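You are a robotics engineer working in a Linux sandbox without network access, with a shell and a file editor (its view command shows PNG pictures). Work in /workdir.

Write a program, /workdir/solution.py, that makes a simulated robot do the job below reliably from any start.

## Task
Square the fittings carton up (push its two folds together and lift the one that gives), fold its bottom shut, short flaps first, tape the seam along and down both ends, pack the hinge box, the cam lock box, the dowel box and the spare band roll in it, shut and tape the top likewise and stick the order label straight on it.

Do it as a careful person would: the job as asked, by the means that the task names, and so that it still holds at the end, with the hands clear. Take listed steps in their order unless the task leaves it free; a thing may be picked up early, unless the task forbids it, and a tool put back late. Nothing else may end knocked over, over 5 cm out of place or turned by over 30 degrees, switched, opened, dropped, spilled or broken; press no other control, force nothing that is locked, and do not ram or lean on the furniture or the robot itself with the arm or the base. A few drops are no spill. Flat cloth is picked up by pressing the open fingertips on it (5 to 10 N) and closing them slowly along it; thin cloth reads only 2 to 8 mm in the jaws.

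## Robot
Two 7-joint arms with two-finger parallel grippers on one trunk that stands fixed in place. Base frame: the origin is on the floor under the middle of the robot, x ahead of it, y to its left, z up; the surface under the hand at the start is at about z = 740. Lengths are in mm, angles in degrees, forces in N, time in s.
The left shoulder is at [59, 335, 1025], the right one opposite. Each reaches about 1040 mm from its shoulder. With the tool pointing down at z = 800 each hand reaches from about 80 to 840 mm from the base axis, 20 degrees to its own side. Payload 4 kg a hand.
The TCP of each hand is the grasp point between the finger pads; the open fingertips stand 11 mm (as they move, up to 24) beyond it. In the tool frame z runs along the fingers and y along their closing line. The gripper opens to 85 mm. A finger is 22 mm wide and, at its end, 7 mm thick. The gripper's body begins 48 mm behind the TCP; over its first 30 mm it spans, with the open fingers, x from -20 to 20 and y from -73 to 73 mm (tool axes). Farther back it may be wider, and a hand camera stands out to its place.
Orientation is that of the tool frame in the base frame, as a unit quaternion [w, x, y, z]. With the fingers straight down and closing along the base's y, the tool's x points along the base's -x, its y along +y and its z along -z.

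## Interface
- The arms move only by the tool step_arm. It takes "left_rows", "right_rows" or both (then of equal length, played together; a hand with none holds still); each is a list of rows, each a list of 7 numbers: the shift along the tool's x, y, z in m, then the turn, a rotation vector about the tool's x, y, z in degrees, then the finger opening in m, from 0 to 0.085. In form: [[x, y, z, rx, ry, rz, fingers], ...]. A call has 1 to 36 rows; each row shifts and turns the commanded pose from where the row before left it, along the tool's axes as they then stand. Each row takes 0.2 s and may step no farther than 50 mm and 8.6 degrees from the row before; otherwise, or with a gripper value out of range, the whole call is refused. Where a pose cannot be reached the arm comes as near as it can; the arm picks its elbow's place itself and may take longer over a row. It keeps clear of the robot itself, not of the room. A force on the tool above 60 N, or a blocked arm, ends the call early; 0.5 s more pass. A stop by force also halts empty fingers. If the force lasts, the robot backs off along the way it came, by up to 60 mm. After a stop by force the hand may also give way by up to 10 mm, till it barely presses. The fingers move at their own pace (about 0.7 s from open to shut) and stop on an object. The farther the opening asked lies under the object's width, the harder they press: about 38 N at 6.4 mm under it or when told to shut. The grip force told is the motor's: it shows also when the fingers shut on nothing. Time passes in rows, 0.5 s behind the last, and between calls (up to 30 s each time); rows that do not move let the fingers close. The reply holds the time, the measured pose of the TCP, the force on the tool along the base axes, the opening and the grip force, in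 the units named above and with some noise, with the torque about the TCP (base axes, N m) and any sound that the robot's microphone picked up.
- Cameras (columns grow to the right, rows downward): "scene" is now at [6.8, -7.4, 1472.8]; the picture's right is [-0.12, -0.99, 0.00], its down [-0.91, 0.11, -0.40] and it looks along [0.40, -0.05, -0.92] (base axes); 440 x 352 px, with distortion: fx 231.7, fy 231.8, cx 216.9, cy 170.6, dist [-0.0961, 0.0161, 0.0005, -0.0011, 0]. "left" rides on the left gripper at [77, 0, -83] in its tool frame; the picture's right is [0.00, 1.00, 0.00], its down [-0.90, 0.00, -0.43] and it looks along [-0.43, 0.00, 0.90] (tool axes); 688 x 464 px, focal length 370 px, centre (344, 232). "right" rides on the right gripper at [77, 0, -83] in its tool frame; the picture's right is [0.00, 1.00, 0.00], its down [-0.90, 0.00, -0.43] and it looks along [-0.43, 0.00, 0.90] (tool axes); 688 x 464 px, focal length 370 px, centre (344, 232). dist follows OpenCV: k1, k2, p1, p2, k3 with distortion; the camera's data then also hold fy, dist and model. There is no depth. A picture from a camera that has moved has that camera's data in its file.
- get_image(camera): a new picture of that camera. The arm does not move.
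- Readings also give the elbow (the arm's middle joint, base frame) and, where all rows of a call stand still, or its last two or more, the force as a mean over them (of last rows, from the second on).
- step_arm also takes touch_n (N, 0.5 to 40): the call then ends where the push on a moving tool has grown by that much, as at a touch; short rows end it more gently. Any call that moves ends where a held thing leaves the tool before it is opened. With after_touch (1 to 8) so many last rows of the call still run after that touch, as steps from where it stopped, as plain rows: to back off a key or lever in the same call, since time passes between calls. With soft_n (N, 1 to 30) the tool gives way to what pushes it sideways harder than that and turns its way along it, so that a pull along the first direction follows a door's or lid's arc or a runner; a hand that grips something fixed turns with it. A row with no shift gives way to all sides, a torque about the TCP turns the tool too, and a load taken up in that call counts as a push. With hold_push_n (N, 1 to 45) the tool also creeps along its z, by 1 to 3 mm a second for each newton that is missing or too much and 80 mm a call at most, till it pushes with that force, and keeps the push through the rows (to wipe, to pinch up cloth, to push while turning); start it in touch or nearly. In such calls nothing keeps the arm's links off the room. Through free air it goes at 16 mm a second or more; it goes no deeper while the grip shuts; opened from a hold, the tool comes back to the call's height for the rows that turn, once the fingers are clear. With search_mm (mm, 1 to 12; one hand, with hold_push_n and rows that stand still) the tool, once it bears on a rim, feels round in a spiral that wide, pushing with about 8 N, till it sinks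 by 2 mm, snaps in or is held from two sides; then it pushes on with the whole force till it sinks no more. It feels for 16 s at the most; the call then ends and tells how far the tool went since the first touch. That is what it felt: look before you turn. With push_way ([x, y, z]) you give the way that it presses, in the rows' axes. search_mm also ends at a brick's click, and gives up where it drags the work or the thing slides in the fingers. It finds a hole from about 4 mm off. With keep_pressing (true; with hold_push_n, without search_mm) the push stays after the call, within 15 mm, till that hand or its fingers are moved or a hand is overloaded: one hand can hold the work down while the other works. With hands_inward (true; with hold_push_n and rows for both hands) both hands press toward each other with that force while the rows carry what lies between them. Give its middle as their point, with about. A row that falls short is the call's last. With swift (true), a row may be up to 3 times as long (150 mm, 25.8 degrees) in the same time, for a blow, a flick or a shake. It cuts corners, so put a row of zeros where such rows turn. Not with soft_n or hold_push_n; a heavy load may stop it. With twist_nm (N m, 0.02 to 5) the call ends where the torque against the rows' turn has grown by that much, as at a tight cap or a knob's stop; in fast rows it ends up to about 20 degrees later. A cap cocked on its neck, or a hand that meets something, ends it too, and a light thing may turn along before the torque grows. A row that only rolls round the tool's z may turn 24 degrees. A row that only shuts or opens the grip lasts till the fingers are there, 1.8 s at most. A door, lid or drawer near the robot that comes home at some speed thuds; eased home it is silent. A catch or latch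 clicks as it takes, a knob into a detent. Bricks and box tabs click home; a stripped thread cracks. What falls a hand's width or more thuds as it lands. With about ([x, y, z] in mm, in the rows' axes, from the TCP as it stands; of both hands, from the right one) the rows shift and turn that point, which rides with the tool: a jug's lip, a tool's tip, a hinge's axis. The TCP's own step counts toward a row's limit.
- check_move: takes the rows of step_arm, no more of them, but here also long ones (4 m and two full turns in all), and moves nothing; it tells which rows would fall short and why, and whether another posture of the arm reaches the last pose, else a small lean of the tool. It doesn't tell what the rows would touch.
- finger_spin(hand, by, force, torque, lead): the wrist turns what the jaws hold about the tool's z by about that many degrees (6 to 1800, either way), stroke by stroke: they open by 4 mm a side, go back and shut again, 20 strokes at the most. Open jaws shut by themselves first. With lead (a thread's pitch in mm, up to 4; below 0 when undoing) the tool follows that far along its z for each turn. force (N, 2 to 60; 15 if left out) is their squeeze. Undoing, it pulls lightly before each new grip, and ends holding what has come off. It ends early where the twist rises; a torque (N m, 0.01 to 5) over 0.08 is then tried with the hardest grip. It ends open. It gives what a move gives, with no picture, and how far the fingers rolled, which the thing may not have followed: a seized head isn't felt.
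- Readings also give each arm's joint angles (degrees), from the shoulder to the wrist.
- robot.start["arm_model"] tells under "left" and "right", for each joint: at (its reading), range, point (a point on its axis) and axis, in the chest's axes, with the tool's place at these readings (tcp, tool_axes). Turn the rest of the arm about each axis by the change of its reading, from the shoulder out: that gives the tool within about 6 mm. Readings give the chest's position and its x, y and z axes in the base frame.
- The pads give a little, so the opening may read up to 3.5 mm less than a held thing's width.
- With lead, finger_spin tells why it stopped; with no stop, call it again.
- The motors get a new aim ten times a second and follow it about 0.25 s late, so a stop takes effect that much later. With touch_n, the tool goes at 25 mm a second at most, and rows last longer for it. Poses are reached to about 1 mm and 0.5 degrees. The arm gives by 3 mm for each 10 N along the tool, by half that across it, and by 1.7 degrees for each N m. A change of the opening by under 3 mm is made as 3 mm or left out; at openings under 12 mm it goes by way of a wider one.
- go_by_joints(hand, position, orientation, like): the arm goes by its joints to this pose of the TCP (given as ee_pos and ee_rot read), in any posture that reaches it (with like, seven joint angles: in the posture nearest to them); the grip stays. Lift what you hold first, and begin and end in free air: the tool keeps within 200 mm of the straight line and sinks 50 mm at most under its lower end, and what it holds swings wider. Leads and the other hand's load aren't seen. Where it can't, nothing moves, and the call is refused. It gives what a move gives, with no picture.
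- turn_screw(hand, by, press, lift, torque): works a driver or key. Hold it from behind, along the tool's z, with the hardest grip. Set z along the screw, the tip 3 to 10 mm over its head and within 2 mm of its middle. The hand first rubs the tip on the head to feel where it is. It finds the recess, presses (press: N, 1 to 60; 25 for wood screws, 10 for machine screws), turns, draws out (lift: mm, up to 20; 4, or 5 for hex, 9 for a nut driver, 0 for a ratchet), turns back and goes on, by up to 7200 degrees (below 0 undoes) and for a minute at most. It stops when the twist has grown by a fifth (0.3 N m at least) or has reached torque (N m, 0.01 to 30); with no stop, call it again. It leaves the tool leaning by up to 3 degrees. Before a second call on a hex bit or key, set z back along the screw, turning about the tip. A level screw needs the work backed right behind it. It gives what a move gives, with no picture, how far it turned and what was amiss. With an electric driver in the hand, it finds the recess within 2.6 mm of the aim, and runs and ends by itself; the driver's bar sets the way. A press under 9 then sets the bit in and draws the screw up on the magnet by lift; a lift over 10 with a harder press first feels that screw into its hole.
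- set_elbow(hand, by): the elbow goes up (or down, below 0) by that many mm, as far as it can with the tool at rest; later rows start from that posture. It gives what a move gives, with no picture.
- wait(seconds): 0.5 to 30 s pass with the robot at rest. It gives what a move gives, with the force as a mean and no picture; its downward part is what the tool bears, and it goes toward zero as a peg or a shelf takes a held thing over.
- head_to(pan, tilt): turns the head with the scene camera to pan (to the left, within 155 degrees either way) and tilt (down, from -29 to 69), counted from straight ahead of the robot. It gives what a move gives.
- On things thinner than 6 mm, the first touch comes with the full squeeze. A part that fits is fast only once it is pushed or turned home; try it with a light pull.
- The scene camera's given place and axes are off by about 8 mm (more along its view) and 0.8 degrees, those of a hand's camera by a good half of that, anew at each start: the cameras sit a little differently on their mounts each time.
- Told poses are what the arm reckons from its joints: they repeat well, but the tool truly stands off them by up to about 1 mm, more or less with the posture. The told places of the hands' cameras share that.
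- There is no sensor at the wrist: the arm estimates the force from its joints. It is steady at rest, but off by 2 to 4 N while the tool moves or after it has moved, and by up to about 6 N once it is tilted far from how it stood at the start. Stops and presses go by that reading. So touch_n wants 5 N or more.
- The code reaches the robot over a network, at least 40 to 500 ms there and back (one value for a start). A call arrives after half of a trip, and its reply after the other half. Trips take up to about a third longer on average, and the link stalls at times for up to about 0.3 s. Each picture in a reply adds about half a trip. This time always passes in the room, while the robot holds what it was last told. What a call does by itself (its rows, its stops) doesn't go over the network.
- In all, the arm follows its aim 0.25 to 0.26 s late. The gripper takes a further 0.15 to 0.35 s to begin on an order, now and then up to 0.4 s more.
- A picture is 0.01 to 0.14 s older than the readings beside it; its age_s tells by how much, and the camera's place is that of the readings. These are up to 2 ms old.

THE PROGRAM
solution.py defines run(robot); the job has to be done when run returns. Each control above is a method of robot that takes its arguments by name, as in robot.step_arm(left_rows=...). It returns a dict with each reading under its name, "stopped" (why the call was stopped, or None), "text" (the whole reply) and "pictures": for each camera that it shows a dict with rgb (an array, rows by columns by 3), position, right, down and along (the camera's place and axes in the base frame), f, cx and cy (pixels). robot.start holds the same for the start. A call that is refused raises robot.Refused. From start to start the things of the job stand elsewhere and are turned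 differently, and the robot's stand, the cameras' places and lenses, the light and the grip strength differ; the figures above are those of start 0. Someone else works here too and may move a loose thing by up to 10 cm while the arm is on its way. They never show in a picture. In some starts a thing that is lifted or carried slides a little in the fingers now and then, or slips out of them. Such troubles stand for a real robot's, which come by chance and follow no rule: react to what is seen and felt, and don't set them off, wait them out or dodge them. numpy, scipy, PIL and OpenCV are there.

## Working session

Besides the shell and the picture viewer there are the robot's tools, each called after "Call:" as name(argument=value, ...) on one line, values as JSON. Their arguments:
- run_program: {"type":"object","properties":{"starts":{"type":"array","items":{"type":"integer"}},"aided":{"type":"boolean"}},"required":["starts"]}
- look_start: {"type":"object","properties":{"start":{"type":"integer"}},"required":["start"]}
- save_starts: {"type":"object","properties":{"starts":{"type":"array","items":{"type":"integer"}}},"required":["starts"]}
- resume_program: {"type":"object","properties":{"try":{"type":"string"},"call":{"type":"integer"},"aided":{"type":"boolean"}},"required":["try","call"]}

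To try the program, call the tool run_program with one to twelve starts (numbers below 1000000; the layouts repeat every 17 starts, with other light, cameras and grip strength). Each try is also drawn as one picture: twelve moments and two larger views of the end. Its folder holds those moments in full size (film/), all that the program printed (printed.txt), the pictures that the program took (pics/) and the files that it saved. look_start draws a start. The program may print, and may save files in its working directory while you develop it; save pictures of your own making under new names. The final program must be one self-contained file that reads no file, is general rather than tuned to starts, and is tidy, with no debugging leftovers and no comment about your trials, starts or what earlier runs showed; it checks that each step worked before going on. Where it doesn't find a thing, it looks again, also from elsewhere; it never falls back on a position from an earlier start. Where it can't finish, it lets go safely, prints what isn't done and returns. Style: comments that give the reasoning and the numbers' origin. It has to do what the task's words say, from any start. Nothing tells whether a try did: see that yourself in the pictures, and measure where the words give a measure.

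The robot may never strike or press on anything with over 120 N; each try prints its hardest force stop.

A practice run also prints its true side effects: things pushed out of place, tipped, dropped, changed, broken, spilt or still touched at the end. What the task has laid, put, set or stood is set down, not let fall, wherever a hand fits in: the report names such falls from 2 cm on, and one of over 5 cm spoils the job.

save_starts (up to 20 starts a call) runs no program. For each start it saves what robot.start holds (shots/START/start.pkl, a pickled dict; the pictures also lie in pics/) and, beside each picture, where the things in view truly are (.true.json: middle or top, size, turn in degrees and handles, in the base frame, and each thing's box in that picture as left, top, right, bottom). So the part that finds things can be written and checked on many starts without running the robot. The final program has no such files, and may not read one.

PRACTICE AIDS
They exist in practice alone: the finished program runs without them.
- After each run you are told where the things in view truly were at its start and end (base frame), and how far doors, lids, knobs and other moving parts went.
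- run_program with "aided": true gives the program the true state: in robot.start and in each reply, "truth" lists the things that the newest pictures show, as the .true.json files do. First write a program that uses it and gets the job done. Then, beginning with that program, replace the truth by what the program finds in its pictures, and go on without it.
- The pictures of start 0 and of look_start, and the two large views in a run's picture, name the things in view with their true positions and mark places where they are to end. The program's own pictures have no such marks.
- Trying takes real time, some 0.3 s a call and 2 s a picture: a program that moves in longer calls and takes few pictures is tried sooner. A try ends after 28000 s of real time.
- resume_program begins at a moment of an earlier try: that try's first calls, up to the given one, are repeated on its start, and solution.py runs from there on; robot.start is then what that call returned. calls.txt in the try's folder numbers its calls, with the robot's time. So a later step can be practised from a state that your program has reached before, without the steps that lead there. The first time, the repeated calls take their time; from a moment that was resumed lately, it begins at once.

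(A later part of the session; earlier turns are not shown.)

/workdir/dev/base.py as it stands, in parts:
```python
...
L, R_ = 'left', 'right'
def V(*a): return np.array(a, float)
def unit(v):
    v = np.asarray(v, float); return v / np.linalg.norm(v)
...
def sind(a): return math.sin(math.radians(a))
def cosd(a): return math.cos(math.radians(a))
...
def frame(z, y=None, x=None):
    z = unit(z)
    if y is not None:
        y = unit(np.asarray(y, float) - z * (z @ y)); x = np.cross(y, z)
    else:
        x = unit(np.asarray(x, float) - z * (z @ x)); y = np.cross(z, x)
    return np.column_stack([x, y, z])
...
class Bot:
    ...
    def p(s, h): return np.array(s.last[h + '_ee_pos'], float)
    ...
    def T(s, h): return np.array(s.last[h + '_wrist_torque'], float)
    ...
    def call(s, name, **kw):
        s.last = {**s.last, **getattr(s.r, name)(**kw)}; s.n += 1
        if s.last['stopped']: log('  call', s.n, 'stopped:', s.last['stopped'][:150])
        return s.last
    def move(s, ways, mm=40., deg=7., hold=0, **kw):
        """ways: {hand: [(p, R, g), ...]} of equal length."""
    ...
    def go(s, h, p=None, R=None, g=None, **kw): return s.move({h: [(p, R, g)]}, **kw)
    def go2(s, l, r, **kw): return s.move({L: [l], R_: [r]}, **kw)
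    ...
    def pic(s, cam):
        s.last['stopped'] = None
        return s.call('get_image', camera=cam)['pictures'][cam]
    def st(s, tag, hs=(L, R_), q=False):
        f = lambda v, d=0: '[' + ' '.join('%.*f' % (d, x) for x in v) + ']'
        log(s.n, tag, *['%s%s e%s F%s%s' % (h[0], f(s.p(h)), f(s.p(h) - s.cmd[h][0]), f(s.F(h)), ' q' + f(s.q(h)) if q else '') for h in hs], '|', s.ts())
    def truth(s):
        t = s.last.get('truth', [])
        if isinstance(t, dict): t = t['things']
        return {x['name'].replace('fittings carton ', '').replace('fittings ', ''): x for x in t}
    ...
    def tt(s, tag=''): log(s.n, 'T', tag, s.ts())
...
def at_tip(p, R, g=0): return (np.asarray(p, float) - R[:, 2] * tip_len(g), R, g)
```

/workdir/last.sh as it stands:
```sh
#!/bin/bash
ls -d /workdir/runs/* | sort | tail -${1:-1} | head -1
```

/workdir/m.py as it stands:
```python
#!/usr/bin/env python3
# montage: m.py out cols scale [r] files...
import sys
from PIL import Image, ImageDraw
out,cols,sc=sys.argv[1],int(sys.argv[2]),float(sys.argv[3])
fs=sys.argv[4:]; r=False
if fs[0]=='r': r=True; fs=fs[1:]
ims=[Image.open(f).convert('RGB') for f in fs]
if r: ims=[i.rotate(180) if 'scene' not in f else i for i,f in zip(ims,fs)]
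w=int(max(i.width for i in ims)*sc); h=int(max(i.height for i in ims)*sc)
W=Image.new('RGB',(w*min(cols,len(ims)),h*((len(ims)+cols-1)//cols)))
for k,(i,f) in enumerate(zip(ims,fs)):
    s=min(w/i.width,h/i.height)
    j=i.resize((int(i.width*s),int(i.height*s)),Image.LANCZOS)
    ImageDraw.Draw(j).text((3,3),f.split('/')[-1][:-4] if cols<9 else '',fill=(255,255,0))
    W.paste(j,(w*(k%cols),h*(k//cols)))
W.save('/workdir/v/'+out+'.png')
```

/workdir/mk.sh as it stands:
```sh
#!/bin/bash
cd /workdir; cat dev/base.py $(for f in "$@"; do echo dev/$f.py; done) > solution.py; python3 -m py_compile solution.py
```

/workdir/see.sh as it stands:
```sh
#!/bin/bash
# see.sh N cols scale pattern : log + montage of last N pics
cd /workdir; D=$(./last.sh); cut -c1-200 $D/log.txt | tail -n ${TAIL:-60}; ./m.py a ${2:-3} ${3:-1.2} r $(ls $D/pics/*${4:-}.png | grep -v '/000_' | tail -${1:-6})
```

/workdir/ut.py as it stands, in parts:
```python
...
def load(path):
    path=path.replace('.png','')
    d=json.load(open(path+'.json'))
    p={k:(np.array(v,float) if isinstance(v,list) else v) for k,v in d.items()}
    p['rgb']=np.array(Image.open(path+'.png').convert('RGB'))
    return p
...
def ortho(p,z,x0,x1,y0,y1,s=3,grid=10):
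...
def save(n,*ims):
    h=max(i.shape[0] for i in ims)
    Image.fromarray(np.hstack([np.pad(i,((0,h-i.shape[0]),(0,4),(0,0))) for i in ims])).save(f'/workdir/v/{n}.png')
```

```bash
cd /workdir
cat > dev/e1.py <<'E'
def square(b, over=115):
    c = b.truth()['carton']; C = V(*c['centre'][:2], 740); u = V(cosd(c['yaw']), sind(c['yaw']), 0); a = np.cross(Z, u)
    RLf = lambda t: frame(-Z * cosd(t) + u * sind(t), y=-u)
    RRf = lambda t: frame(-Z * cosd(t) - u * sind(t), y=-u)
    RL, RR = RLf(10), RRf(10)
    b.go2(at_tip(C - 128 * u + 100 * Z, RL), at_tip(C + 277 * u + 100 * Z, RR))
    b.go2(at_tip(C - 128 * u + 2 * Z, RL), at_tip(C + 277 * u + 8 * Z, RR), mm=20, hold=2); b.st('down')
    b.go2((b.cmd[L][0] + 28 * u,), (b.cmd[R_][0] - 28 * u,), mm=3, hold=2); b.st('sq')
    tl = b.p(L) + RL[:, 2] * 23; tr = b.p(R_) + RR[:, 2] * 23
    hub = tr - 150 * (cosd(2) * u + sind(2) * Z)
    for th in (10, 20, 30, 45, 60, 75, 90, 100, over):
        pre = np.interp(th, [10, 30], [16, 4])
        lt = np.interp(th, [20, 90, 115], [10, 35, 55])
        b.go2(at_tip(tl + (pre + 7 * (cosd(10) - cosd(lt))) * u + 7 * (sind(lt) - sind(10)) * Z, RLf(lt)), at_tip(hub + 150 * (cosd(th) * u + sind(th) * Z) - pre * unit(u * (220 + 150 * cosd(th)) + Z * 150 * sind(th)) , RR), mm=6); b.st('arc%d' % th)
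        if th in (45, 90, over): b.pic('scene')
    for th in (100, 90, 80, 60):
        b.go(R_, *at_tip(hub + 150 * (cosd(th) * u + sind(th) * Z) + 5 * Z, RR), mm=6); b.st('back%d' % th)
def run(robot):
    b = Bot(robot)
    b.call('head_to', pan=0, tilt=55)
    square(b)
    b.go2((b.cmd[L][0] + 40 * Y + 20 * Z,), (b.cmd[R_][0] - 50 * Y + 50 * Z,), mm=10); b.pic('scene'); b.tt()
    b.call('wait', seconds=20); b.pic('scene'); b.tt()
E
./mk.sh e1
```

```text
(no output)
```

Call:
run_program(starts=[5], aided=true)

```text
start 5: the program ran to its end; ended at 61 s after 24 calls; force stops 0; side effects: pk cams is still touched; picture: runs/009_start5/film.png
truly, at the start (base frame, mm): fittings carton middle [515.0, 65.0, 742.0], turned -90.0 degrees; hinge box middle [670.0, 341.0, 757.0], turned -20.0 degrees; fittings carton inside top [473.0, 65.0, 818.0], turned -90.0 degrees; cam lock box middle [541.0, 293.0, 755.0], turned 177.0 degrees; dowel box middle [457.0, 289.0, 756.0], turned 104.0 degrees; spare band roll middle [473.0, 387.0, 751.0], turned -56.0 degrees; order label middle [552.0, -450.0, 815.0], turned -90.0 degrees; fittings carton back bottom flap middle [429.0, -85.0, 751.0], turned to 0.0 degrees (shut 90.0, open 0.0); fittings carton back wall middle [515.0, -85.0, 751.0], turned to 178.0 degrees (shut 90.0, open 0.0); fittings carton front bottom flap middle [429.0, 65.0, 742.0], turned to 0.0 degrees (shut 90.0, open 0.0); fittings carton back top flap middle [601.0, -85.0, 751.0], turned to 0.0 degrees (shut 90.0, open 0.0); fittings carton left bottom flap middle [433.0, 100.0, 748.0], turned to 0.0 degrees (shut 90.0, open 0.0); fittings carton left wall middle [515.0, 100.0, 748.0], turned to 2.0 degrees (shut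 90.0, open 0.0); fittings carton front top flap middle [601.0, 65.0, 742.0], turned to 0.0 degrees (shut 90.0, open 0.0); fittings carton left top flap middle [597.0, 100.0, 748.0], turned to 0.0 degrees (shut 90.0, open 0.0); red tape gun middle [538.0, -295.0, 769.0], turned 0.0 degrees
truly, at the end (base frame, mm): fittings carton middle [517.0, 38.0, 742.0], turned -90.0 degrees; hinge box middle [670.0, 341.0, 757.0], turned -20.0 degrees; fittings carton inside top [475.0, 38.0, 818.0], turned -90.0 degrees; cam lock box middle [541.0, 330.0, 755.0], turned 177.0 degrees; dowel box middle [457.0, 289.0, 756.0], turned 104.0 degrees; spare band roll middle [473.0, 387.0, 751.0], turned -56.0 degrees; order label middle [552.0, -450.0, 815.0], turned -90.0 degrees; fittings carton left wall middle [517.0, 112.0, 810.0], turned to 60.2 degrees (shut 90.0, open 0.0); fittings carton left bottom flap middle [435.0, 113.0, 810.0], turned to -0.0 degrees (shut 90.0, open 0.0); fittings carton left top flap middle [599.0, 112.0, 810.0], turned to -0.0 degrees (shut 90.0, open 0.0); fittings carton right wall middle [516.0, -111.0, 808.0], turned to 60.2 degrees (shut 90.0, open 0.0); fittings carton back wall middle [517.0, -36.0, 876.0], turned to 119.8 degrees (shut 90.0, open 0.0); fittings carton right bottom flap middle [434.0, -111.0, 808.0], turned to 0.0 degrees (shut 90.0, open 0.0); fittings carton back bottom flap middle [430.0, -36.0, 876.0], turned to 0.0 degrees (shut 90.0, open 0.0); fittings carton back top flap middle [603.0, -37.0, 876.0], turned to 0.0 degrees (shut 90.0, open 0.0); fittings carton front bottom flap middle [430.0, 38.0, 742.0], turned to 0.0 degrees (shut 90.0, open 0.0)
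truly, parts that move: fittings carton back bottom flap turns from 90 (shut) to 0 (open) degrees: 0 at the start, 0 to 0 on the way, 0 at the end; fittings carton back wall turns from 90 (shut) to 0 (open) degrees: 178 at the start, 48.9 to 178 on the way, 119.8 at the end; fittings carton front bottom flap turns from 90 (shut) to 0 (open) degrees: 0 at the start, 0 to 0 on the way, 0 at the end; fittings carton back top flap turns from 90 (shut) to 0 (open) degrees: 0 at the start, 0 to 0 on the way, 0 at the end; fittings carton left bottom flap turns from 90 (shut) to 0 (open) degrees: 0 at the start, 0 to 0 on the way, -0 at the end; fittings carton left wall turns from 90 (shut) to 0 (open) degrees: 2 at the start, 2 to 131.1 on the way, 60.2 at the end; fittings carton front top flap turns from 90 (shut) to 0 (open) degrees: 0 at the start, -0.1 to 0 on the way, 0 at the end; fittings carton left top flap turns from 90 (shut) to 0 (open) degrees: 0 at the start, 0 to 0 on the way, -0 at the end
```

```bash
cd /workdir; ./see.sh 5 | sed 's/ B .*//'
```

```text
3 down l[515 197 765] e[0 -0 -0] F[1 -0 1] r[515 -216 771] e[-0 0 -0] F[0 -0 1] | 515,65,742 y-90 t0 W 2.0 . 178
4 sq l[515 183 765] e[0 14 1] F[-3 19 6] r[515 -201 771] e[-0 -13 1] F[-2 -20 2] | 515,66,742 y-90 t0 W 2.0 . 178
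5 arc10 l[516 182 766] e[0 16 0] F[-3 22 4] r[516 -198 791] e[1 -16 -0] F[-2 -22 2] | 515,66,742 y-90 t0 W 9.4 . 170
6 arc20 l[516 183 766] e[1 10 0] F[-0 15 2] r[516 -192 817] e[1 -10 1] F[0 -17 3] | 516,66,742 y-90 t0 W 19 . 160
7 arc30 l[516 185 765] e[1 5 -0] F[-0 7 -0] r[516 -182 841] e[1 -5 1] F[0 -9 3] | 515,66,742 y-90 t0 W 30 . 149
8 arc45 l[516 188 765] e[0 6 -1] F[0 9 -2] r[516 -158 873] e[1 -5 2] F[-1 -9 5] | 516,65,742 y-90 t0 W 45 . 134
10 arc60 l[515 189 765] e[0 5 -1] F[-0 8 -2] r[517 -126 897] e[2 -4 3] F[0 -7 6] | 516,63,742 y-90 t0 W 62 . 117
11 arc75 l[516 187 765] e[0 2 0] F[0 4 0] r[516 -88 912] e[1 -1 3] F[0 -3 6] | 516,58,742 y-90 t0 W 79 . 100
12 arc90 l[516 190 764] e[1 3 -0] F[2 5 0] r[516 -52 915] e[1 -4 1] F[-0 -6 2] | 516,55,742 y-90 t0 W 95 . 85
14 arc100 l[516 189 768] e[1 1 4] F[1 3 8] r[515 -25 910] e[0 -4 -1] F[1 -6 1] | 515,26,755 y-90 t2 W 118 . 61
15 arc115 l[517 190 779] e[2 -0 19] F[-4 -0 38] r[515 14 900] e[-0 -2 1] F[0 -0 3] | 515,38,761 y-90 t10 W 131 . 48
17 back100 l[518 190 778] e[3 -1 18] F[-2 -1 36] r[514 -25 920] e[-1 0 1] F[0 -0 2] | 517,38,742 y-90 t0 W 97 97 82
18 back90 l[518 190 778] e[3 -1 18] F[-2 -1 36] r[515 -51 921] e[0 -0 -0] F[0 1 0] | 517,38,742 y-90 t0 W 76 76 103
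19 back80 l[518 190 778] e[3 -1 18] F[-2 -1 36] r[515 -77 920] e[0 -0 1] F[0 1 0] | 517,38,742 y-90 t0 W 76 76 103
20 back60 l[518 190 778] e[3 -1 18] F[-1 -1 36] r[514 -126 901] e[-0 0 -0] F[-1 0 1] | 517,38,742 y-90 t0 W 60 60 119
22 T  517,38,742 y-90 t0 W 60 . 119
24 T  517,38,742 y-90 t0 W 60 . 119
```

View /workdir/v/a.png

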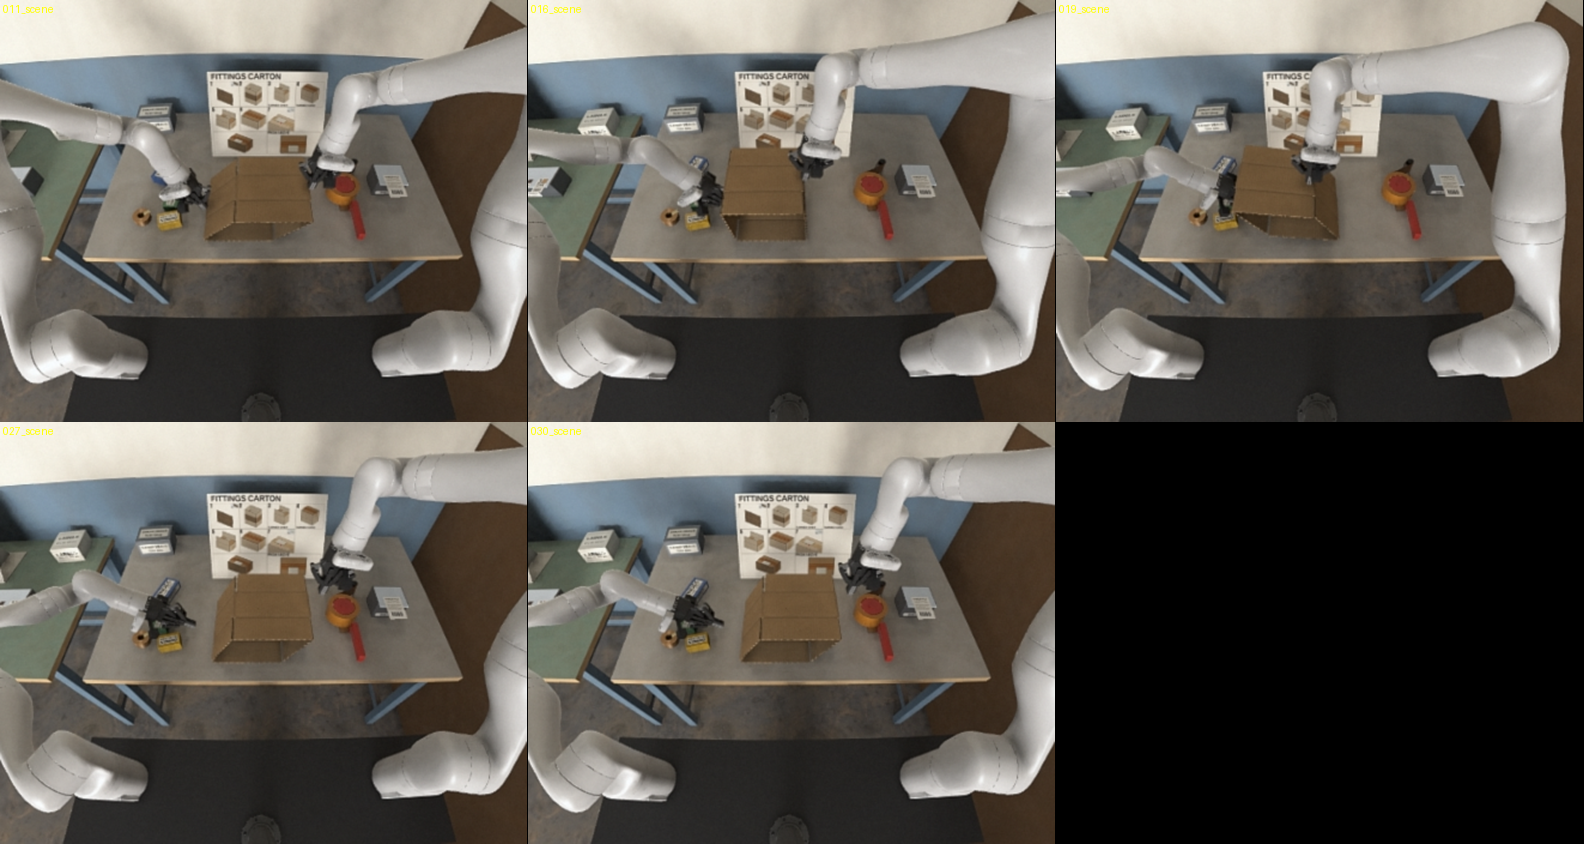

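```bash
cd /workdir; cat > dev/e1.py <<'E'
def square(b):
    c = b.truth()['carton']; C = V(*c['centre'][:2], 740); u = V(cosd(c['yaw']), sind(c['yaw']), 0); a = np.cross(Z, u)
    RLf = lambda t: frame(-Z * cosd(t) + u * sind(t), y=-u)
    RRf = lambda t: frame(-Z * cosd(t) - u * sind(t), y=-u)
    RL, RR = RLf(10), RRf(10)
    b.go2(at_tip(C - 128 * u + 100 * Z, RL), at_tip(C + 277 * u + 100 * Z, RR))
    b.go2(at_tip(C - 128 * u + 2 * Z, RL), at_tip(C + 277 * u + 8 * Z, RR), mm=20, hold=2); b.st('down')
    b.go2((b.cmd[L][0] + 28 * u,), (b.cmd[R_][0] - 28 * u,), mm=3, hold=2); b.st('sq')
    tl = b.p(L) + RL[:, 2] * 23; tr = b.p(R_) + RR[:, 2] * 23
    hub = tr - 150 * (cosd(2) * u + sind(2) * Z)
    def pose(th):
        pre = np.interp(th, [10, 30, 50], [16, 4, 2])
        lt = np.interp(th, [20, 90, 115], [10, 35, 55])
        return (at_tip(tl + (pre + 7 * (cosd(10) - cosd(lt))) * u + 7 * (sind(lt) - sind(10)) * Z, RLf(lt)), at_tip(hub + 150 * (cosd(th) * u + sind(th) * Z) - pre * unit(u * (220 + 150 * cosd(th)) + Z * 150 * sind(th)) , RR))
    for th in (10, 20, 30, 45):
        b.go2(*pose(th), mm=6); b.st('arc%d' % th)
    # release
    p = b.cmd[R_][0]
    b.go(R_, p + 50 * u - 10 * Z, mm=6, hold=3); b.st('rel45')
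    W = lambda: b.truth()['left wall']['now']
    def hubnow():
        c = b.truth()['carton']; return V(*c['centre'][:2], 744) + 110 * u
    def wallpt(th, off): return hubnow() + 135 * (cosd(th) * u + sind(th) * Z) + (11 + off) * (sind(th) * u - cosd(th) * Z)
    RR = RRf(35)
    b.go(R_, *at_tip(wallpt(W(), 25), RR), mm=15)
    for top, hold in ((70, 0), (90, 0), (90, 15), (105, 0), (105, 15), (120, 0), (120, 15)):
        b.go(L, *pose(top)[0], mm=10)
        w0 = W()
        b.move({R_: [at_tip(wallpt(th, 0), RR) for th in np.linspace(w0, top, 6)]}, mm=10, hold=3); b.st('to%d' % top)
        if hold: b.call('wait', seconds=hold); b.st('held')
        b.move({R_: [at_tip(wallpt(th, 10), RR) for th in np.linspace(top, w0 - 10, 6)]}, mm=10, hold=3); b.st('  rel')
    b.call('wait', seconds=20); b.st('later')
def run(robot):
    b = Bot(robot)
    b.call('head_to', pan=0, tilt=55)
    square(b)
E
./mk.sh e1
```

```text
(no output)
```

Call:
run_program(starts=[10], aided=true)

```text
start 10: the program ran to its end; ended at 192 s after 35 calls; force stops 7, the hardest at 82 N; side effects: pk carton back is still touched; picture: runs/010_start10/film.png
truly, at the start (base frame, mm): fittings carton middle [565.0, 115.0, 742.0], turned -90.0 degrees; hinge box middle [520.0, 476.0, 757.0], turned -166.0 degrees; fittings carton inside top [523.0, 115.0, 818.0], turned -90.0 degrees; cam lock box middle [757.0, 216.0, 755.0], turned 80.0 degrees; dowel box middle [703.0, 437.0, 756.0], turned 179.0 degrees; spare band roll middle [425.0, 279.0, 751.0], turned -145.0 degrees; order label middle [602.0, -400.0, 815.0], turned -90.0 degrees; fittings carton back bottom flap middle [479.0, -35.0, 751.0], turned to 0.0 degrees (shut 90.0, open 0.0);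 fittings carton back wall middle [565.0, -35.0, 751.0], turned to 178.0 degrees (shut 90.0, open 0.0); fittings carton left bottom flap middle [483.0, 150.0, 748.0], turned to 0.0 degrees (shut 90.0, open 0.0); red tape gun middle [588.0, -245.0, 769.0], turned 0.0 degrees; fittings carton back top flap middle [651.0, -35.0, 751.0], turned to 0.0 degrees (shut 90.0, open 0.0); fittings carton left wall middle [565.0, 150.0, 748.0], turned to 2.0 degrees (shut 90.0, open 0.0); fittings carton front bottom flap middle [479.0, 115.0, 742.0], turned to 0.0 degrees (shut 90.0, open 0.0); fittings carton left top flap middle [647.0, 150.0, 748.0], turned to 0.0 degrees (shut 90.0, open 0.0); fittings carton front top flap middle [651.0, 115.0, 742.0], turned to 0.0 degrees (shut 90.0, open 0.0)
truly, at the end (base frame, mm): fittings carton middle [572.0, 112.0, 746.0], turned -91.0 degrees; hinge box middle [520.0, 476.0, 757.0], turned -166.0 degrees; fittings carton inside top [530.0, 110.0, 822.0], turned -91.0 degrees; cam lock box middle [757.0, 216.0, 755.0], turned 80.0 degrees; dowel box middle [703.0, 437.0, 756.0], turned 179.0 degrees; spare band roll middle [425.0, 279.0, 751.0], turned -145.0 degrees; order label middle [602.0, -400.0, 815.0], turned -90.0 degrees; fittings carton right wall middle [571.0, -73.0, 742.0], turned to 2.0 degrees (shut 90.0, open 0.0); fittings carton left wall middle [573.0, 147.0, 753.0], turned to 2.0 degrees (shut 90.0, open 0.0); fittings carton back wall middle [571.0, -38.0, 749.0], turned to 178.0 degrees (shut 90.0, open 0.0); fittings carton right bottom flap middle [488.0, -72.0, 742.0], turned to 0.2 degrees (shut 90.0, open 0.0); fittings carton left bottom flap middle [490.0, 148.0, 753.0], turned to 0.1 degrees (shut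 90.0, open 0.0); red tape gun middle [596.0, -268.0, 769.0], turned -4.0 degrees; fittings carton left top flap middle [655.0, 146.0, 753.0], turned to 0.1 degrees (shut 90.0, open 0.0); fittings carton back top flap middle [657.0, -39.0, 749.0], turned to 0.0 degrees (shut 90.0, open 0.0); fittings carton back bottom flap middle [485.0, -37.0, 749.0], turned to 0.0 degrees (shut 90.0, open 0.0)
truly, parts that move: fittings carton back bottom flap turns from 90 (shut) to 0 (open) degrees: 0 at the start, 0 to 0 on the way, 0 at the end; fittings carton back wall turns from 90 (shut) to 0 (open) degrees: 178 at the start, 134.9 to 178 on the way, 178 at the end; fittings carton left bottom flap turns from 90 (shut) to 0 (open) degrees: 0 at the start, 0 to 0.1 on the way, 0.1 at the end; fittings carton back top flap turns from 90 (shut) to 0 (open) degrees: 0 at the start, 0 to 0 on the way, 0 at the end; fittings carton left wall turns from 90 (shut) to 0 (open) degrees: 2 at the start, 2 to 45.1 on the way, 2 at the end; fittings carton front bottom flap turns from 90 (shut) to 0 (open) degrees: 0 at the start, 0 to 0 on the way, -0 at the end; fittings carton left top flap turns from 90 (shut) to 0 (open) degrees: 0 at the start, 0 to 0.1 on the way, 0.1 at the end; fittings carton front top flap turns from 90 (shut) to 0 (open) degrees: 0 at the start, 0 to 0 on the way, 0 at the end
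```

```bash
cd /workdir; cat $(./last.sh)/log.txt | sed 's/ B .*//'
```

```text
3 down l[565 248 764] e[0 1 -0] F[-1 -1 0] r[564 -166 771] e[-1 0 0] F[0 -1 1] | 565,115,742 y-90 t0 W 2.0 . 178
4 sq l[566 234 765] e[1 15 1] F[-2 18 3] r[566 -152 771] e[1 -14 0] F[-1 -19 4] | 566,116,742 y-90 t0 W 2.0 . 178
5 arc10 l[566 234 766] e[0 16 0] F[-2 20 2] r[568 -149 790] e[2 -16 -1] F[0 -21 2] | 567,116,742 y-90 t0 W 9.3 . 170
6 arc20 l[567 234 766] e[1 11 0] F[-2 14 1] r[568 -142 816] e[2 -10 0] F[1 -14 3] | 567,117,742 y-90 t0 W 19 . 160
7 arc30 l[566 237 765] e[1 6 -0] F[-1 8 0] r[567 -133 840] e[1 -5 0] F[1 -7 2] | 567,116,742 y-90 t0 W 29 . 150
8 arc45 l[566 239 764] e[0 5 -1] F[-2 6 -2] r[568 -110 872] e[2 -4 1] F[1 -6 3] | 567,115,742 y-90 t0 W 45 . 134
9 rel45 l[566 234 765] e[-0 0 -0] F[-3 -1 -1] r[566 -155 861] e[-0 0 -0] F[1 1 0] | 566,109,742 y-90 t0 W 10 . 169
12 to70 l[566 237 764] e[1 -1 -1] F[-2 -1 1] r[566 -70 886] e[0 0 0] F[1 0 0] | 566,109,742 y-90 t0 W 5.1 . 174
  call 13 stopped: stopped in row 22 (right hand): the force on the tool passed its limit at 71 N (the readings are from after the stop); the commanded pose is now the m
13   rel l[566 236 764] e[0 0 0] F[-2 -2 1] r[573 -145 774] e[0 0 0] F[1 -0 2] | 566,105,746 y-90 t2 W 2.4 . 177
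15 to90 l[565 240 765] e[-1 1 0] F[-0 2 -1] r[565 -31 898] e[-1 -1 1] F[1 0 -0] | 566,105,742 y-90 t0 W 3.2 . 176
  call 16 stopped: stopped in row 26 (right hand): the force on the tool passed its limit at 80 N (the readings are from after the stop); the commanded pose is now the m
16   rel l[565 241 765] e[0 0 0] F[-1 1 -2] r[567 -154 768] e[0 0 0] F[-0 -1 5] | 567,106,746 y-90 t2 W 2.0 . 178
18 to90 l[566 239 764] e[-0 -0 -0] F[-0 0 -2] r[566 -28 897] e[-1 1 -1] F[0 -1 -0] | 567,107,742 y-90 t0 W 2.2 . 177
19 held l[566 239 764] e[-0 -0 -0] F[-0 0 -2] r[566 -28 897] e[-1 1 -1] F[0 -1 -0] | 567,107,742 y-90 t0 W 2.2 . 177
  call 20 stopped: stopped in row 26 (right hand): the force on the tool passed its limit at 82 N (the readings are from after the stop); the commanded pose is now the m
20   rel l[566 240 764] e[0 0 0] F[-1 0 -2] r[568 -153 768] e[0 0 0] F[1 -1 4] | 567,107,746 y-90 t2 W 2.0 . 178
22 to105 l[565 242 762] e[-0 -0 -0] F[-0 1 -1] r[566 9 894] e[-1 1 -2] F[2 0 1] | 569,109,742 y-91 t0 W 2.1 . 177
  call 23 stopped: stopped in row 31 (right hand): the force on the tool passed its limit at 75 N (the readings are from after the stop); the commanded pose is now the m
23   rel l[565 242 762] e[0 0 0] F[-1 1 -1] r[570 -149 768] e[0 0 0] F[0 -1 5] | 570,111,746 y-90 t2 W 2.0 . 178
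25 to105 l[565 242 762] e[-0 -0 -1] F[-0 0 -1] r[570 13 894] e[-0 1 -2] F[1 -1 -0] | 570,111,742 y-90 t0 W 2.4 . 177
26 held l[565 242 762] e[-0 -0 -0] F[-0 0 -1] r[570 13 894] e[-0 1 -2] F[1 -1 -0] | 570,111,742 y-90 t0 W 2.4 . 177
  call 27 stopped: stopped in row 31 (right hand): the force on the tool passed its limit at 75 N (the readings are from after the stop); the commanded pose is now the m
27   rel l[566 242 762] e[0 0 0] F[-1 -0 -3] r[572 -148 768] e[0 0 0] F[-1 -0 4] | 570,112,746 y-90 t2 W 2.0 . 178
29 to120 l[565 243 760] e[-0 -0 -0] F[-1 1 -2] r[570 45 886] e[-1 -1 1] F[1 -1 -1] | 571,111,742 y-90 t0 W 2.4 . 177
  call 30 stopped: stopped in row 36 (right hand): the force on the tool passed its limit at 78 N (the readings are from after the stop); the commanded pose is now the m
30   rel l[566 244 761] e[0 0 0] F[-2 2 -1] r[572 -150 769] e[0 0 0] F[0 -2 5] | 572,112,746 y-91 t2 W 2.0 . 178
32 to120 l[566 244 760] e[0 0 0] F[-2 1 -1] r[572 47 885] e[-0 -0 -0] F[1 0 -0] | 572,111,742 y-90 t0 W 2.4 . 177
33 held l[566 244 760] e[0 0 0] F[-2 1 -1] r[572 47 885] e[-0 -0 -0] F[1 0 -0] | 572,111,742 y-90 t0 W 2.4 . 177
  call 34 stopped: stopped in row 36 (right hand): the force on the tool passed its limit at 72 N (the readings are from after the stop); the commanded pose is now the m
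34   rel l[566 244 761] e[0 0 0] F[-1 2 -0] r[572 -147 769] e[0 0 0] F[0 -1 4] | 572,112,746 y-90 t2 W 2.0 . 178
35 later l[566 244 761] e[0 0 -0] F[-1 2 -1] r[572 -147 770] e[-0 0 1] F[1 1 2] | 572,112,746 y-91 t2 W 2.0 . 178
```

```bash
cd /workdir; python3 - <<'E'
s=open('dev/e1.py').read()
s=s.replace("""    for th in (10, 20, 30, 45):
        b.go2(*pose(th), mm=6); b.st('arc%d' % th)""","""    b.move({h: [pose(th)[i] for th in (10, 20, 30, 45, 60, 75, 88)] for i, h in enumerate((L, R_))}, mm=8); b.st('arc')""")
s=s.replace("""    b.go(R_, p + 50 * u - 10 * Z, mm=6, hold=3); b.st('rel45')""","""    b.go(R_, p + 20 * u - 25 * Z, mm=6, hold=3); b.st('rel')""")
s=s.replace("""    b.go(R_, *at_tip(wallpt(W(), 25), RR), mm=15)
    for top, hold in ((70, 0), (90, 0), (90, 15), (105, 0), (105, 15), (120, 0), (120, 15)):
        b.go(L, *pose(top)[0], mm=10)
        w0 = W()""","""    def release(top):
        th = top
        while th > 42:
            th -= 12
            b.move({R_: [at_tip(wallpt(t, 0), RR) for t in (th + 6, th)]}, mm=10, hold=3); b.st('  rel%d' % th, [R_])
            if W() > th + 5: break
        return th
    w0 = release(84)
    for top, hold in ((90, 25), (105, 0), (105, 25), (120, 0), (120, 25)):
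        b.go(L, *pose(top)[0], mm=10)""")
s=s.replace("""        b.move({R_: [at_tip(wallpt(th, 10), RR) for th in np.linspace(top, w0 - 10, 6)]}, mm=10, hold=3); b.st('  rel')""","""        w0 = release(top)""")
s=s.replace("135 * (cosd(th)","125 * (cosd(th)").replace("(11 + off)","(9 + off)")
open('dev/e1.py','w').write(s)
E
./mk.sh e1
```

```text
(no output)
```

Call:
run_program(starts=[10], aided=true)

```text
start 10: the program ran to its end; ended at 205 s after 48 calls; force stops 0; side effects: none; picture: runs/011_start10/film.png
truly, at the start (base frame, mm): fittings carton middle [565.0, 115.0, 742.0], turned -90.0 degrees; hinge box middle [520.0, 476.0, 757.0], turned -166.0 degrees; fittings carton inside top [523.0, 115.0, 818.0], turned -90.0 degrees; cam lock box middle [757.0, 216.0, 755.0], turned 80.0 degrees; dowel box middle [703.0, 437.0, 756.0], turned 179.0 degrees; spare band roll middle [425.0, 279.0, 751.0], turned -145.0 degrees; order label middle [602.0, -400.0, 815.0], turned -90.0 degrees; fittings carton back bottom flap middle [479.0, -35.0, 751.0], turned to 0.0 degrees (shut 90.0, open 0.0); fittings carton back wall middle [565.0, -35.0, 751.0], turned to 178.0 degrees (shut 90.0, open 0.0); fittings carton left bottom flap middle [483.0, 150.0, 748.0], turned to 0.0 degrees (shut 90.0, open 0.0); red tape gun middle [588.0, -245.0, 769.0], turned 0.0 degrees; fittings carton back top flap middle [651.0, -35.0, 751.0], turned to 0.0 degrees (shut 90.0, open 0.0); fittings carton left wall middle [565.0, 150.0, 748.0], turned to 2.0 degrees (shut 90.0, open 0.0); fittings carton front bottom flap middle [479.0, 115.0, 742.0], turned to 0.0 degrees (shut 90.0, open 0.0); fittings carton left top flap middle [647.0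, 150.0, 748.0], turned to 0.0 degrees (shut 90.0, open 0.0); fittings carton front top flap middle [651.0, 115.0, 742.0], turned to 0.0 degrees (shut 90.0, open 0.0)
truly, at the end (base frame, mm): fittings carton middle [569.0, 83.0, 742.0], turned -90.0 degrees; hinge box middle [520.0, 476.0, 757.0], turned -166.0 degrees; cam lock box middle [757.0, 216.0, 755.0], turned 80.0 degrees; dowel box middle [703.0, 437.0, 756.0], turned 179.0 degrees; spare band roll middle [425.0, 279.0, 751.0], turned -145.0 degrees; order label middle [602.0, -400.0, 815.0], turned -90.0 degrees; fittings carton left wall middle [569.0, 189.0, 819.0], turned to 85.9 degrees (shut 90.0, open 0.0); fittings carton right wall middle [568.0, -34.0, 818.0], turned to 85.9 degrees (shut 90.0, open 0.0); fittings carton left bottom flap middle [486.0, 190.0, 819.0], turned to -0.0 degrees (shut 90.0, open 0.0); fittings carton right top flap middle [651.0, -35.0, 818.0], turned to 0.0 degrees (shut 90.0, open 0.0); fittings carton right bottom flap middle [486.0, -34.0, 818.0], turned to 0.0 degrees (shut 90.0, open 0.0); fittings carton left top flap middle [651.0, 189.0, 819.0], turned to 0.0 degrees (shut 90.0, open 0.0); fittings carton back wall middle [568.0, 72.0, 895.0], turned to 94.1 degrees (shut 90.0, open 0.0); fittings carton back top flap middle [655.0, 72.0, 895.0], turned to 0.0 degrees (shut 90.0, open 0.0); fittings carton front bottom flap middle [482.0, 83.0, 742.0], turned to 0.0 degrees (shut 90.0, open 0.0); fittings carton back bottom flap middle [482.0, 73.0, 895.0], turned to 0.0 degrees (shut 90.0, open 0.0)
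truly, parts that move: fittings carton back bottom flap turns from 90 (shut) to 0 (open) degrees: 0 at the start, 0 to 0 on the way, 0 at the end; fittings carton back wall turns from 90 (shut) to 0 (open) degrees: 178 at the start, 49.2 to 178 on the way, 94.1 at the end; fittings carton left bottom flap turns from 90 (shut) to 0 (open) degrees: 0 at the start, 0 to 0 on the way, -0 at the end; fittings carton back top flap turns from 90 (shut) to 0 (open) degrees: 0 at the start, 0 to 0 on the way, 0 at the end; fittings carton left wall turns from 90 (shut) to 0 (open) degrees: 2 at the start, 2 to 130.8 on the way, 85.9 at the end; fittings carton front bottom flap turns from 90 (shut) to 0 (open) degrees: 0 at the start, 0 to 0.1 on the way, 0 at the end; fittings carton left top flap turns from 90 (shut) to 0 (open) degrees: 0 at the start, 0 to 0 on the way, 0 at the end; fittings carton front top flap turns from 90 (shut) to 0 (open) degrees: 0 at the start, 0 to 0.1 on the way, 0.1 at the end
```

```bash
cd /workdir; cat $(./last.sh)/log.txt | sed 's/ B .*//'
```

```text
3 down l[565 248 764] e[0 1 -0] F[-1 -1 0] r[564 -166 771] e[-1 0 0] F[0 -1 1] | 565,115,742 y-90 t0 W 2.0 . 178
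4 sq l[566 234 765] e[1 15 1] F[-2 18 3] r[566 -152 771] e[1 -14 0] F[-1 -19 4] | 566,116,742 y-90 t0 W 2.0 . 178
5 arc l[565 240 765] e[-0 1 0] F[-2 4 -2] r[567 -7 916] e[1 -2 1] F[1 -4 1] | 566,107,742 y-90 t0 W 92 . 87
6 rel l[565 239 765] e[-1 0 1] F[-2 0 0] r[567 -21 913] e[0 5 23] F[-4 -2 31] | 566,107,742 y-90 t0 W 87 . 92
7   rel72 r[568 -65 896] e[2 -1 17] F[-3 -9 28] | 566,108,742 y-90 t0 W 73 . 106
8   rel60 r[570 -92 879] e[4 -7 13] F[-0 -15 22] | 568,116,742 y-90 t0 W 58 . 121
9   rel48 r[573 -108 862] e[5 -11 12] F[-1 -21 22] | 569,123,742 y-89 t0 W 47 . 132
10   rel36 r[575 -122 837] e[6 -15 8] F[1 -25 16] | 570,130,742 y-89 t0 W 35 . 144
12 to90 l[566 246 764] e[0 6 0] F[-1 9 -1] r[571 -7 887] e[1 -5 -1] F[0 -10 0] | 570,92,743 y-89 t0 W 104 . 76
13 held l[566 245 764] e[-0 6 0] F[-1 9 -1] r[571 -7 887] e[1 -5 -1] F[1 -9 0] | 570,89,744 y-89 t0 W 105 . 74
14   rel78 r[570 -68 883] e[-0 1 0] F[2 -0 -1] | 568,110,742 y-90 t0 W 71 . 108
15   rel66 r[568 -71 874] e[-0 1 0] F[1 0 1] | 568,110,742 y-90 t0 W 69 . 111
16   rel54 r[568 -93 858] e[0 1 -0] F[1 0 -1] | 568,110,742 y-90 t0 W 57 . 122
17   rel42 r[567 -111 840] e[-1 1 -0] F[1 -1 -0] | 568,110,742 y-90 t0 W 54 . 125
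19 to105 l[566 245 762] e[0 3 0] F[-1 6 -2] r[569 8 885] e[1 -2 -1] F[1 -7 -0] | 569,107,746 y-90 t2 W 102 . 77
20   rel93 r[569 -17 889] e[-0 2 0] F[0 -1 -0] | 569,107,746 y-90 t2 W 91 . 88
21   rel81 r[569 -43 885] e[0 1 -0] F[1 -1 -1] | 569,109,744 y-90 t1 W 80 . 99
22   rel69 r[569 -66 876] e[-0 1 0] F[1 -0 0] | 568,110,742 y-90 t0 W 71 . 108
23   rel57 r[568 -87 863] e[-0 1 0] F[2 0 -1] | 568,110,742 y-90 t0 W 60 . 119
24   rel45 r[568 -106 845] e[-0 2 0] F[1 0 0] | 568,110,742 y-90 t0 W 54 . 125
26 to105 l[566 246 763] e[0 3 0] F[-1 5 -4] r[568 8 885] e[0 -2 -1] F[0 -5 0] | 569,108,746 y-90 t2 W 102 . 77
27 held l[566 246 763] e[0 3 0] F[-1 5 -4] r[568 8 885] e[0 -2 -1] F[-0 -5 0] | 569,108,746 y-90 t2 W 102 . 77
28   rel93 r[569 -16 888] e[-0 2 -0] F[1 -0 0] | 569,107,746 y-90 t2 W 92 . 87
29   rel81 r[569 -44 885] e[-0 1 -0] F[1 -0 -1] | 569,109,744 y-90 t1 W 80 . 99
30   rel69 r[569 -66 876] e[-0 1 -1] F[1 1 -0] | 569,110,742 y-90 t0 W 71 . 108
31   rel57 r[569 -88 862] e[-0 1 -0] F[1 -1 -0] | 569,110,742 y-90 t0 W 60 . 119
32   rel45 r[569 -106 844] e[-0 2 -1] F[1 -0 1] | 569,110,742 y-90 t0 W 54 . 125
34 to120 l[566 254 761] e[1 10 0] F[-1 17 -2] r[572 33 873] e[3 -9 -2] F[1 -17 0] | 572,113,745 y-89 t0 W 114 . 65
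35   rel108 r[572 20 884] e[-0 0 -1] F[2 -3 -0] | 571,104,749 y-89 t3 W 110 . 69
36   rel96 r[571 -14 888] e[0 1 -0] F[1 -1 1] | 570,107,746 y-89 t2 W 93 . 86
37   rel84 r[570 -37 886] e[0 1 -1] F[1 0 0] | 569,108,742 y-90 t0 W 84 . 95
38   rel72 r[569 -61 879] e[-0 1 -0] F[1 0 -1] | 569,108,742 y-90 t0 W 74 . 105
39   rel60 r[569 -84 866] e[-0 2 -0] F[0 1 0] | 569,109,742 y-90 t0 W 63 . 116
40   rel48 r[569 -103 850] e[0 1 0] F[1 0 -0] | 569,109,742 y-90 t0 W 59 . 120
42 to120 l[566 252 761] e[1 9 1] F[1 15 -2] r[572 33 874] e[3 -8 -2] F[1 -13 0] | 572,108,746 y-89 t0 W 116 . 63
43 held l[566 246 761] e[0 3 0] F[0 7 -2] r[570 39 876] e[2 -2 0] F[2 -5 -0] | 570,83,749 y-90 t4 W 130 . 49
44   rel108 r[570 -9 884] e[-0 1 -0] F[0 0 -0] | 568,83,742 y-90 t0 W 107 . 72
45   rel96 r[568 -34 888] e[-0 2 -0] F[1 -0 0] | 569,83,742 y-90 t0 W 96 . 83
46   rel84 r[569 -60 886] e[-0 2 0] F[1 0 0] | 569,83,742 y-90 t0 W 85 . 94
47   rel72 r[569 -86 879] e[-0 1 0] F[2 -0 0] | 569,83,742 y-90 t0 W 85 . 94
48 later l[565 243 761] e[-0 -0 0] F[2 1 -2] r[569 -86 879] e[-0 1 0] F[2 -0 0] | 569,83,742 y-90 t0 W 85 . 94
```

```bash
cd /workdir
python3 -c "
from ut import *
ims=[]
for s in range(17):
    p=load(f'shots/{s}/pics/000_scene')
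    im=ortho(p,740,250,1250,-800,900,0.26,100)
    cv2.putText(im,str(s),(30,40),0,.8,(255,0,0),2)
    ims.append(im)
ims+=[ims[0]*0]*3
Image.fromarray(np.vstack([np.hstack(ims[i:i+4]) for i in range(0,20,4)])).save('v/a.png')
"
cat > kin.py <<'E'
import pickle, numpy as np, math
from scipy.spatial.transform import Rotation as Rot
class Arm:
    def __init__(s, m, chest):
        s.q0=np.array(m['at']); s.lo,s.hi=np.array(m['range']).T
        s.pt=np.array(m['point'])+chest; s.ax=np.array(m['axis']); s.ax/=np.linalg.norm(s.ax,axis=1)[:,None]
        s.tcp=np.array(m['tcp'])+chest
        U,_,Vt=np.linalg.svd(np.array(m['tool_axes']).T); s.Rt=U@Vt
        s.K=[np.array([[0,-a[2],a[1]],[a[2],0,-a[0]],[-a[1],a[0],0]]) for a in s.ax]; s.K2=[k@k for k in s.K]
    def fk(s,q):
        R=np.eye(3); t=np.zeros(3); P=[];A=[]
        for i,d in enumerate(np.radians(q-s.q0)):
            P.append(R@s.pt[i]+t); A.append(R@s.ax[i])
            Ri=np.eye(3)+math.sin(d)*s.K[i]+(1-math.cos(d))*s.K2[i]
            t=t+R@(s.pt[i]-Ri@s.pt[i]); R=R@Ri
        return R@s.tcp+t,R@s.Rt,np.array(P),np.array(A)
    def ik(s,p,R,q,it=60,centre=0.15):
        q=np.array(q,float); mid=(s.lo+s.hi)/2; half=(s.hi-s.lo)/2
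        for k in range(it):
            p1,R1,P,A=s.fk(q)
            e=np.r_[(p-p1)/300,Rot.from_matrix(R@R1.T).as_rotvec()]
            J=np.vstack([np.cross(A,p1-P).T/300,A.T])
            Ji=J.T@np.linalg.inv(J@J.T+1e-4*np.eye(6))
            n=np.linalg.norm(e)
            dq=Ji@(e*min(1,.4/max(n,1e-9)))
            if k<it-8: dq+=(np.eye(7)-Ji@J)@(-centre*((q-mid)/half)**5)
            q=np.clip(q+np.degrees(dq),s.lo,s.hi)
        p1,R1,P,A=s.fk(q)
        err=np.linalg.norm(p-p1)+300*np.linalg.norm(Rot.from_matrix(R@R1.T).as_rotvec())
        return q,err
    def margin(s,q): return np.minimum(q-s.lo,s.hi-q).min()
st=pickle.load(open('/workdir/shots/0/start.pkl','rb'))
ARM={h:Arm(st['arm_model'][h],np.array(st['chest position'])) for h in ('left','right')}
if __name__=='__main__':
    print(ARM['right'].fk(np.array([18.0, 71.3, -17.8, 37.2, 17.6, 73.1, 151.0]))[:2])
    print(ARM['left'].fk(np.array([-58.0, 30.3, -68.2, 90.3, 28.5, 78.8, 167.0]))[:2])
E
python3 kin.py
```

```text
(array([700.59969834, -59.84996396, 762.84184647]), array([[-9.99996973e-01, -2.40091149e-03,  5.38718458e-04],
       [-2.40057654e-03,  9.99996925e-01,  6.21542538e-04],
       [-5.40209070e-04,  6.20247422e-04, -9.99999662e-01]]))
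(array([ 462.26196992,  434.57593216, 1024.34180184]), array([[-9.99996276e-01,  1.51821882e-03,  2.26773539e-03],
       [ 1.51655340e-03,  9.99998579e-01, -7.35939561e-04],
       [-2.26884948e-03, -7.32497678e-04, -9.99997158e-01]]))
```

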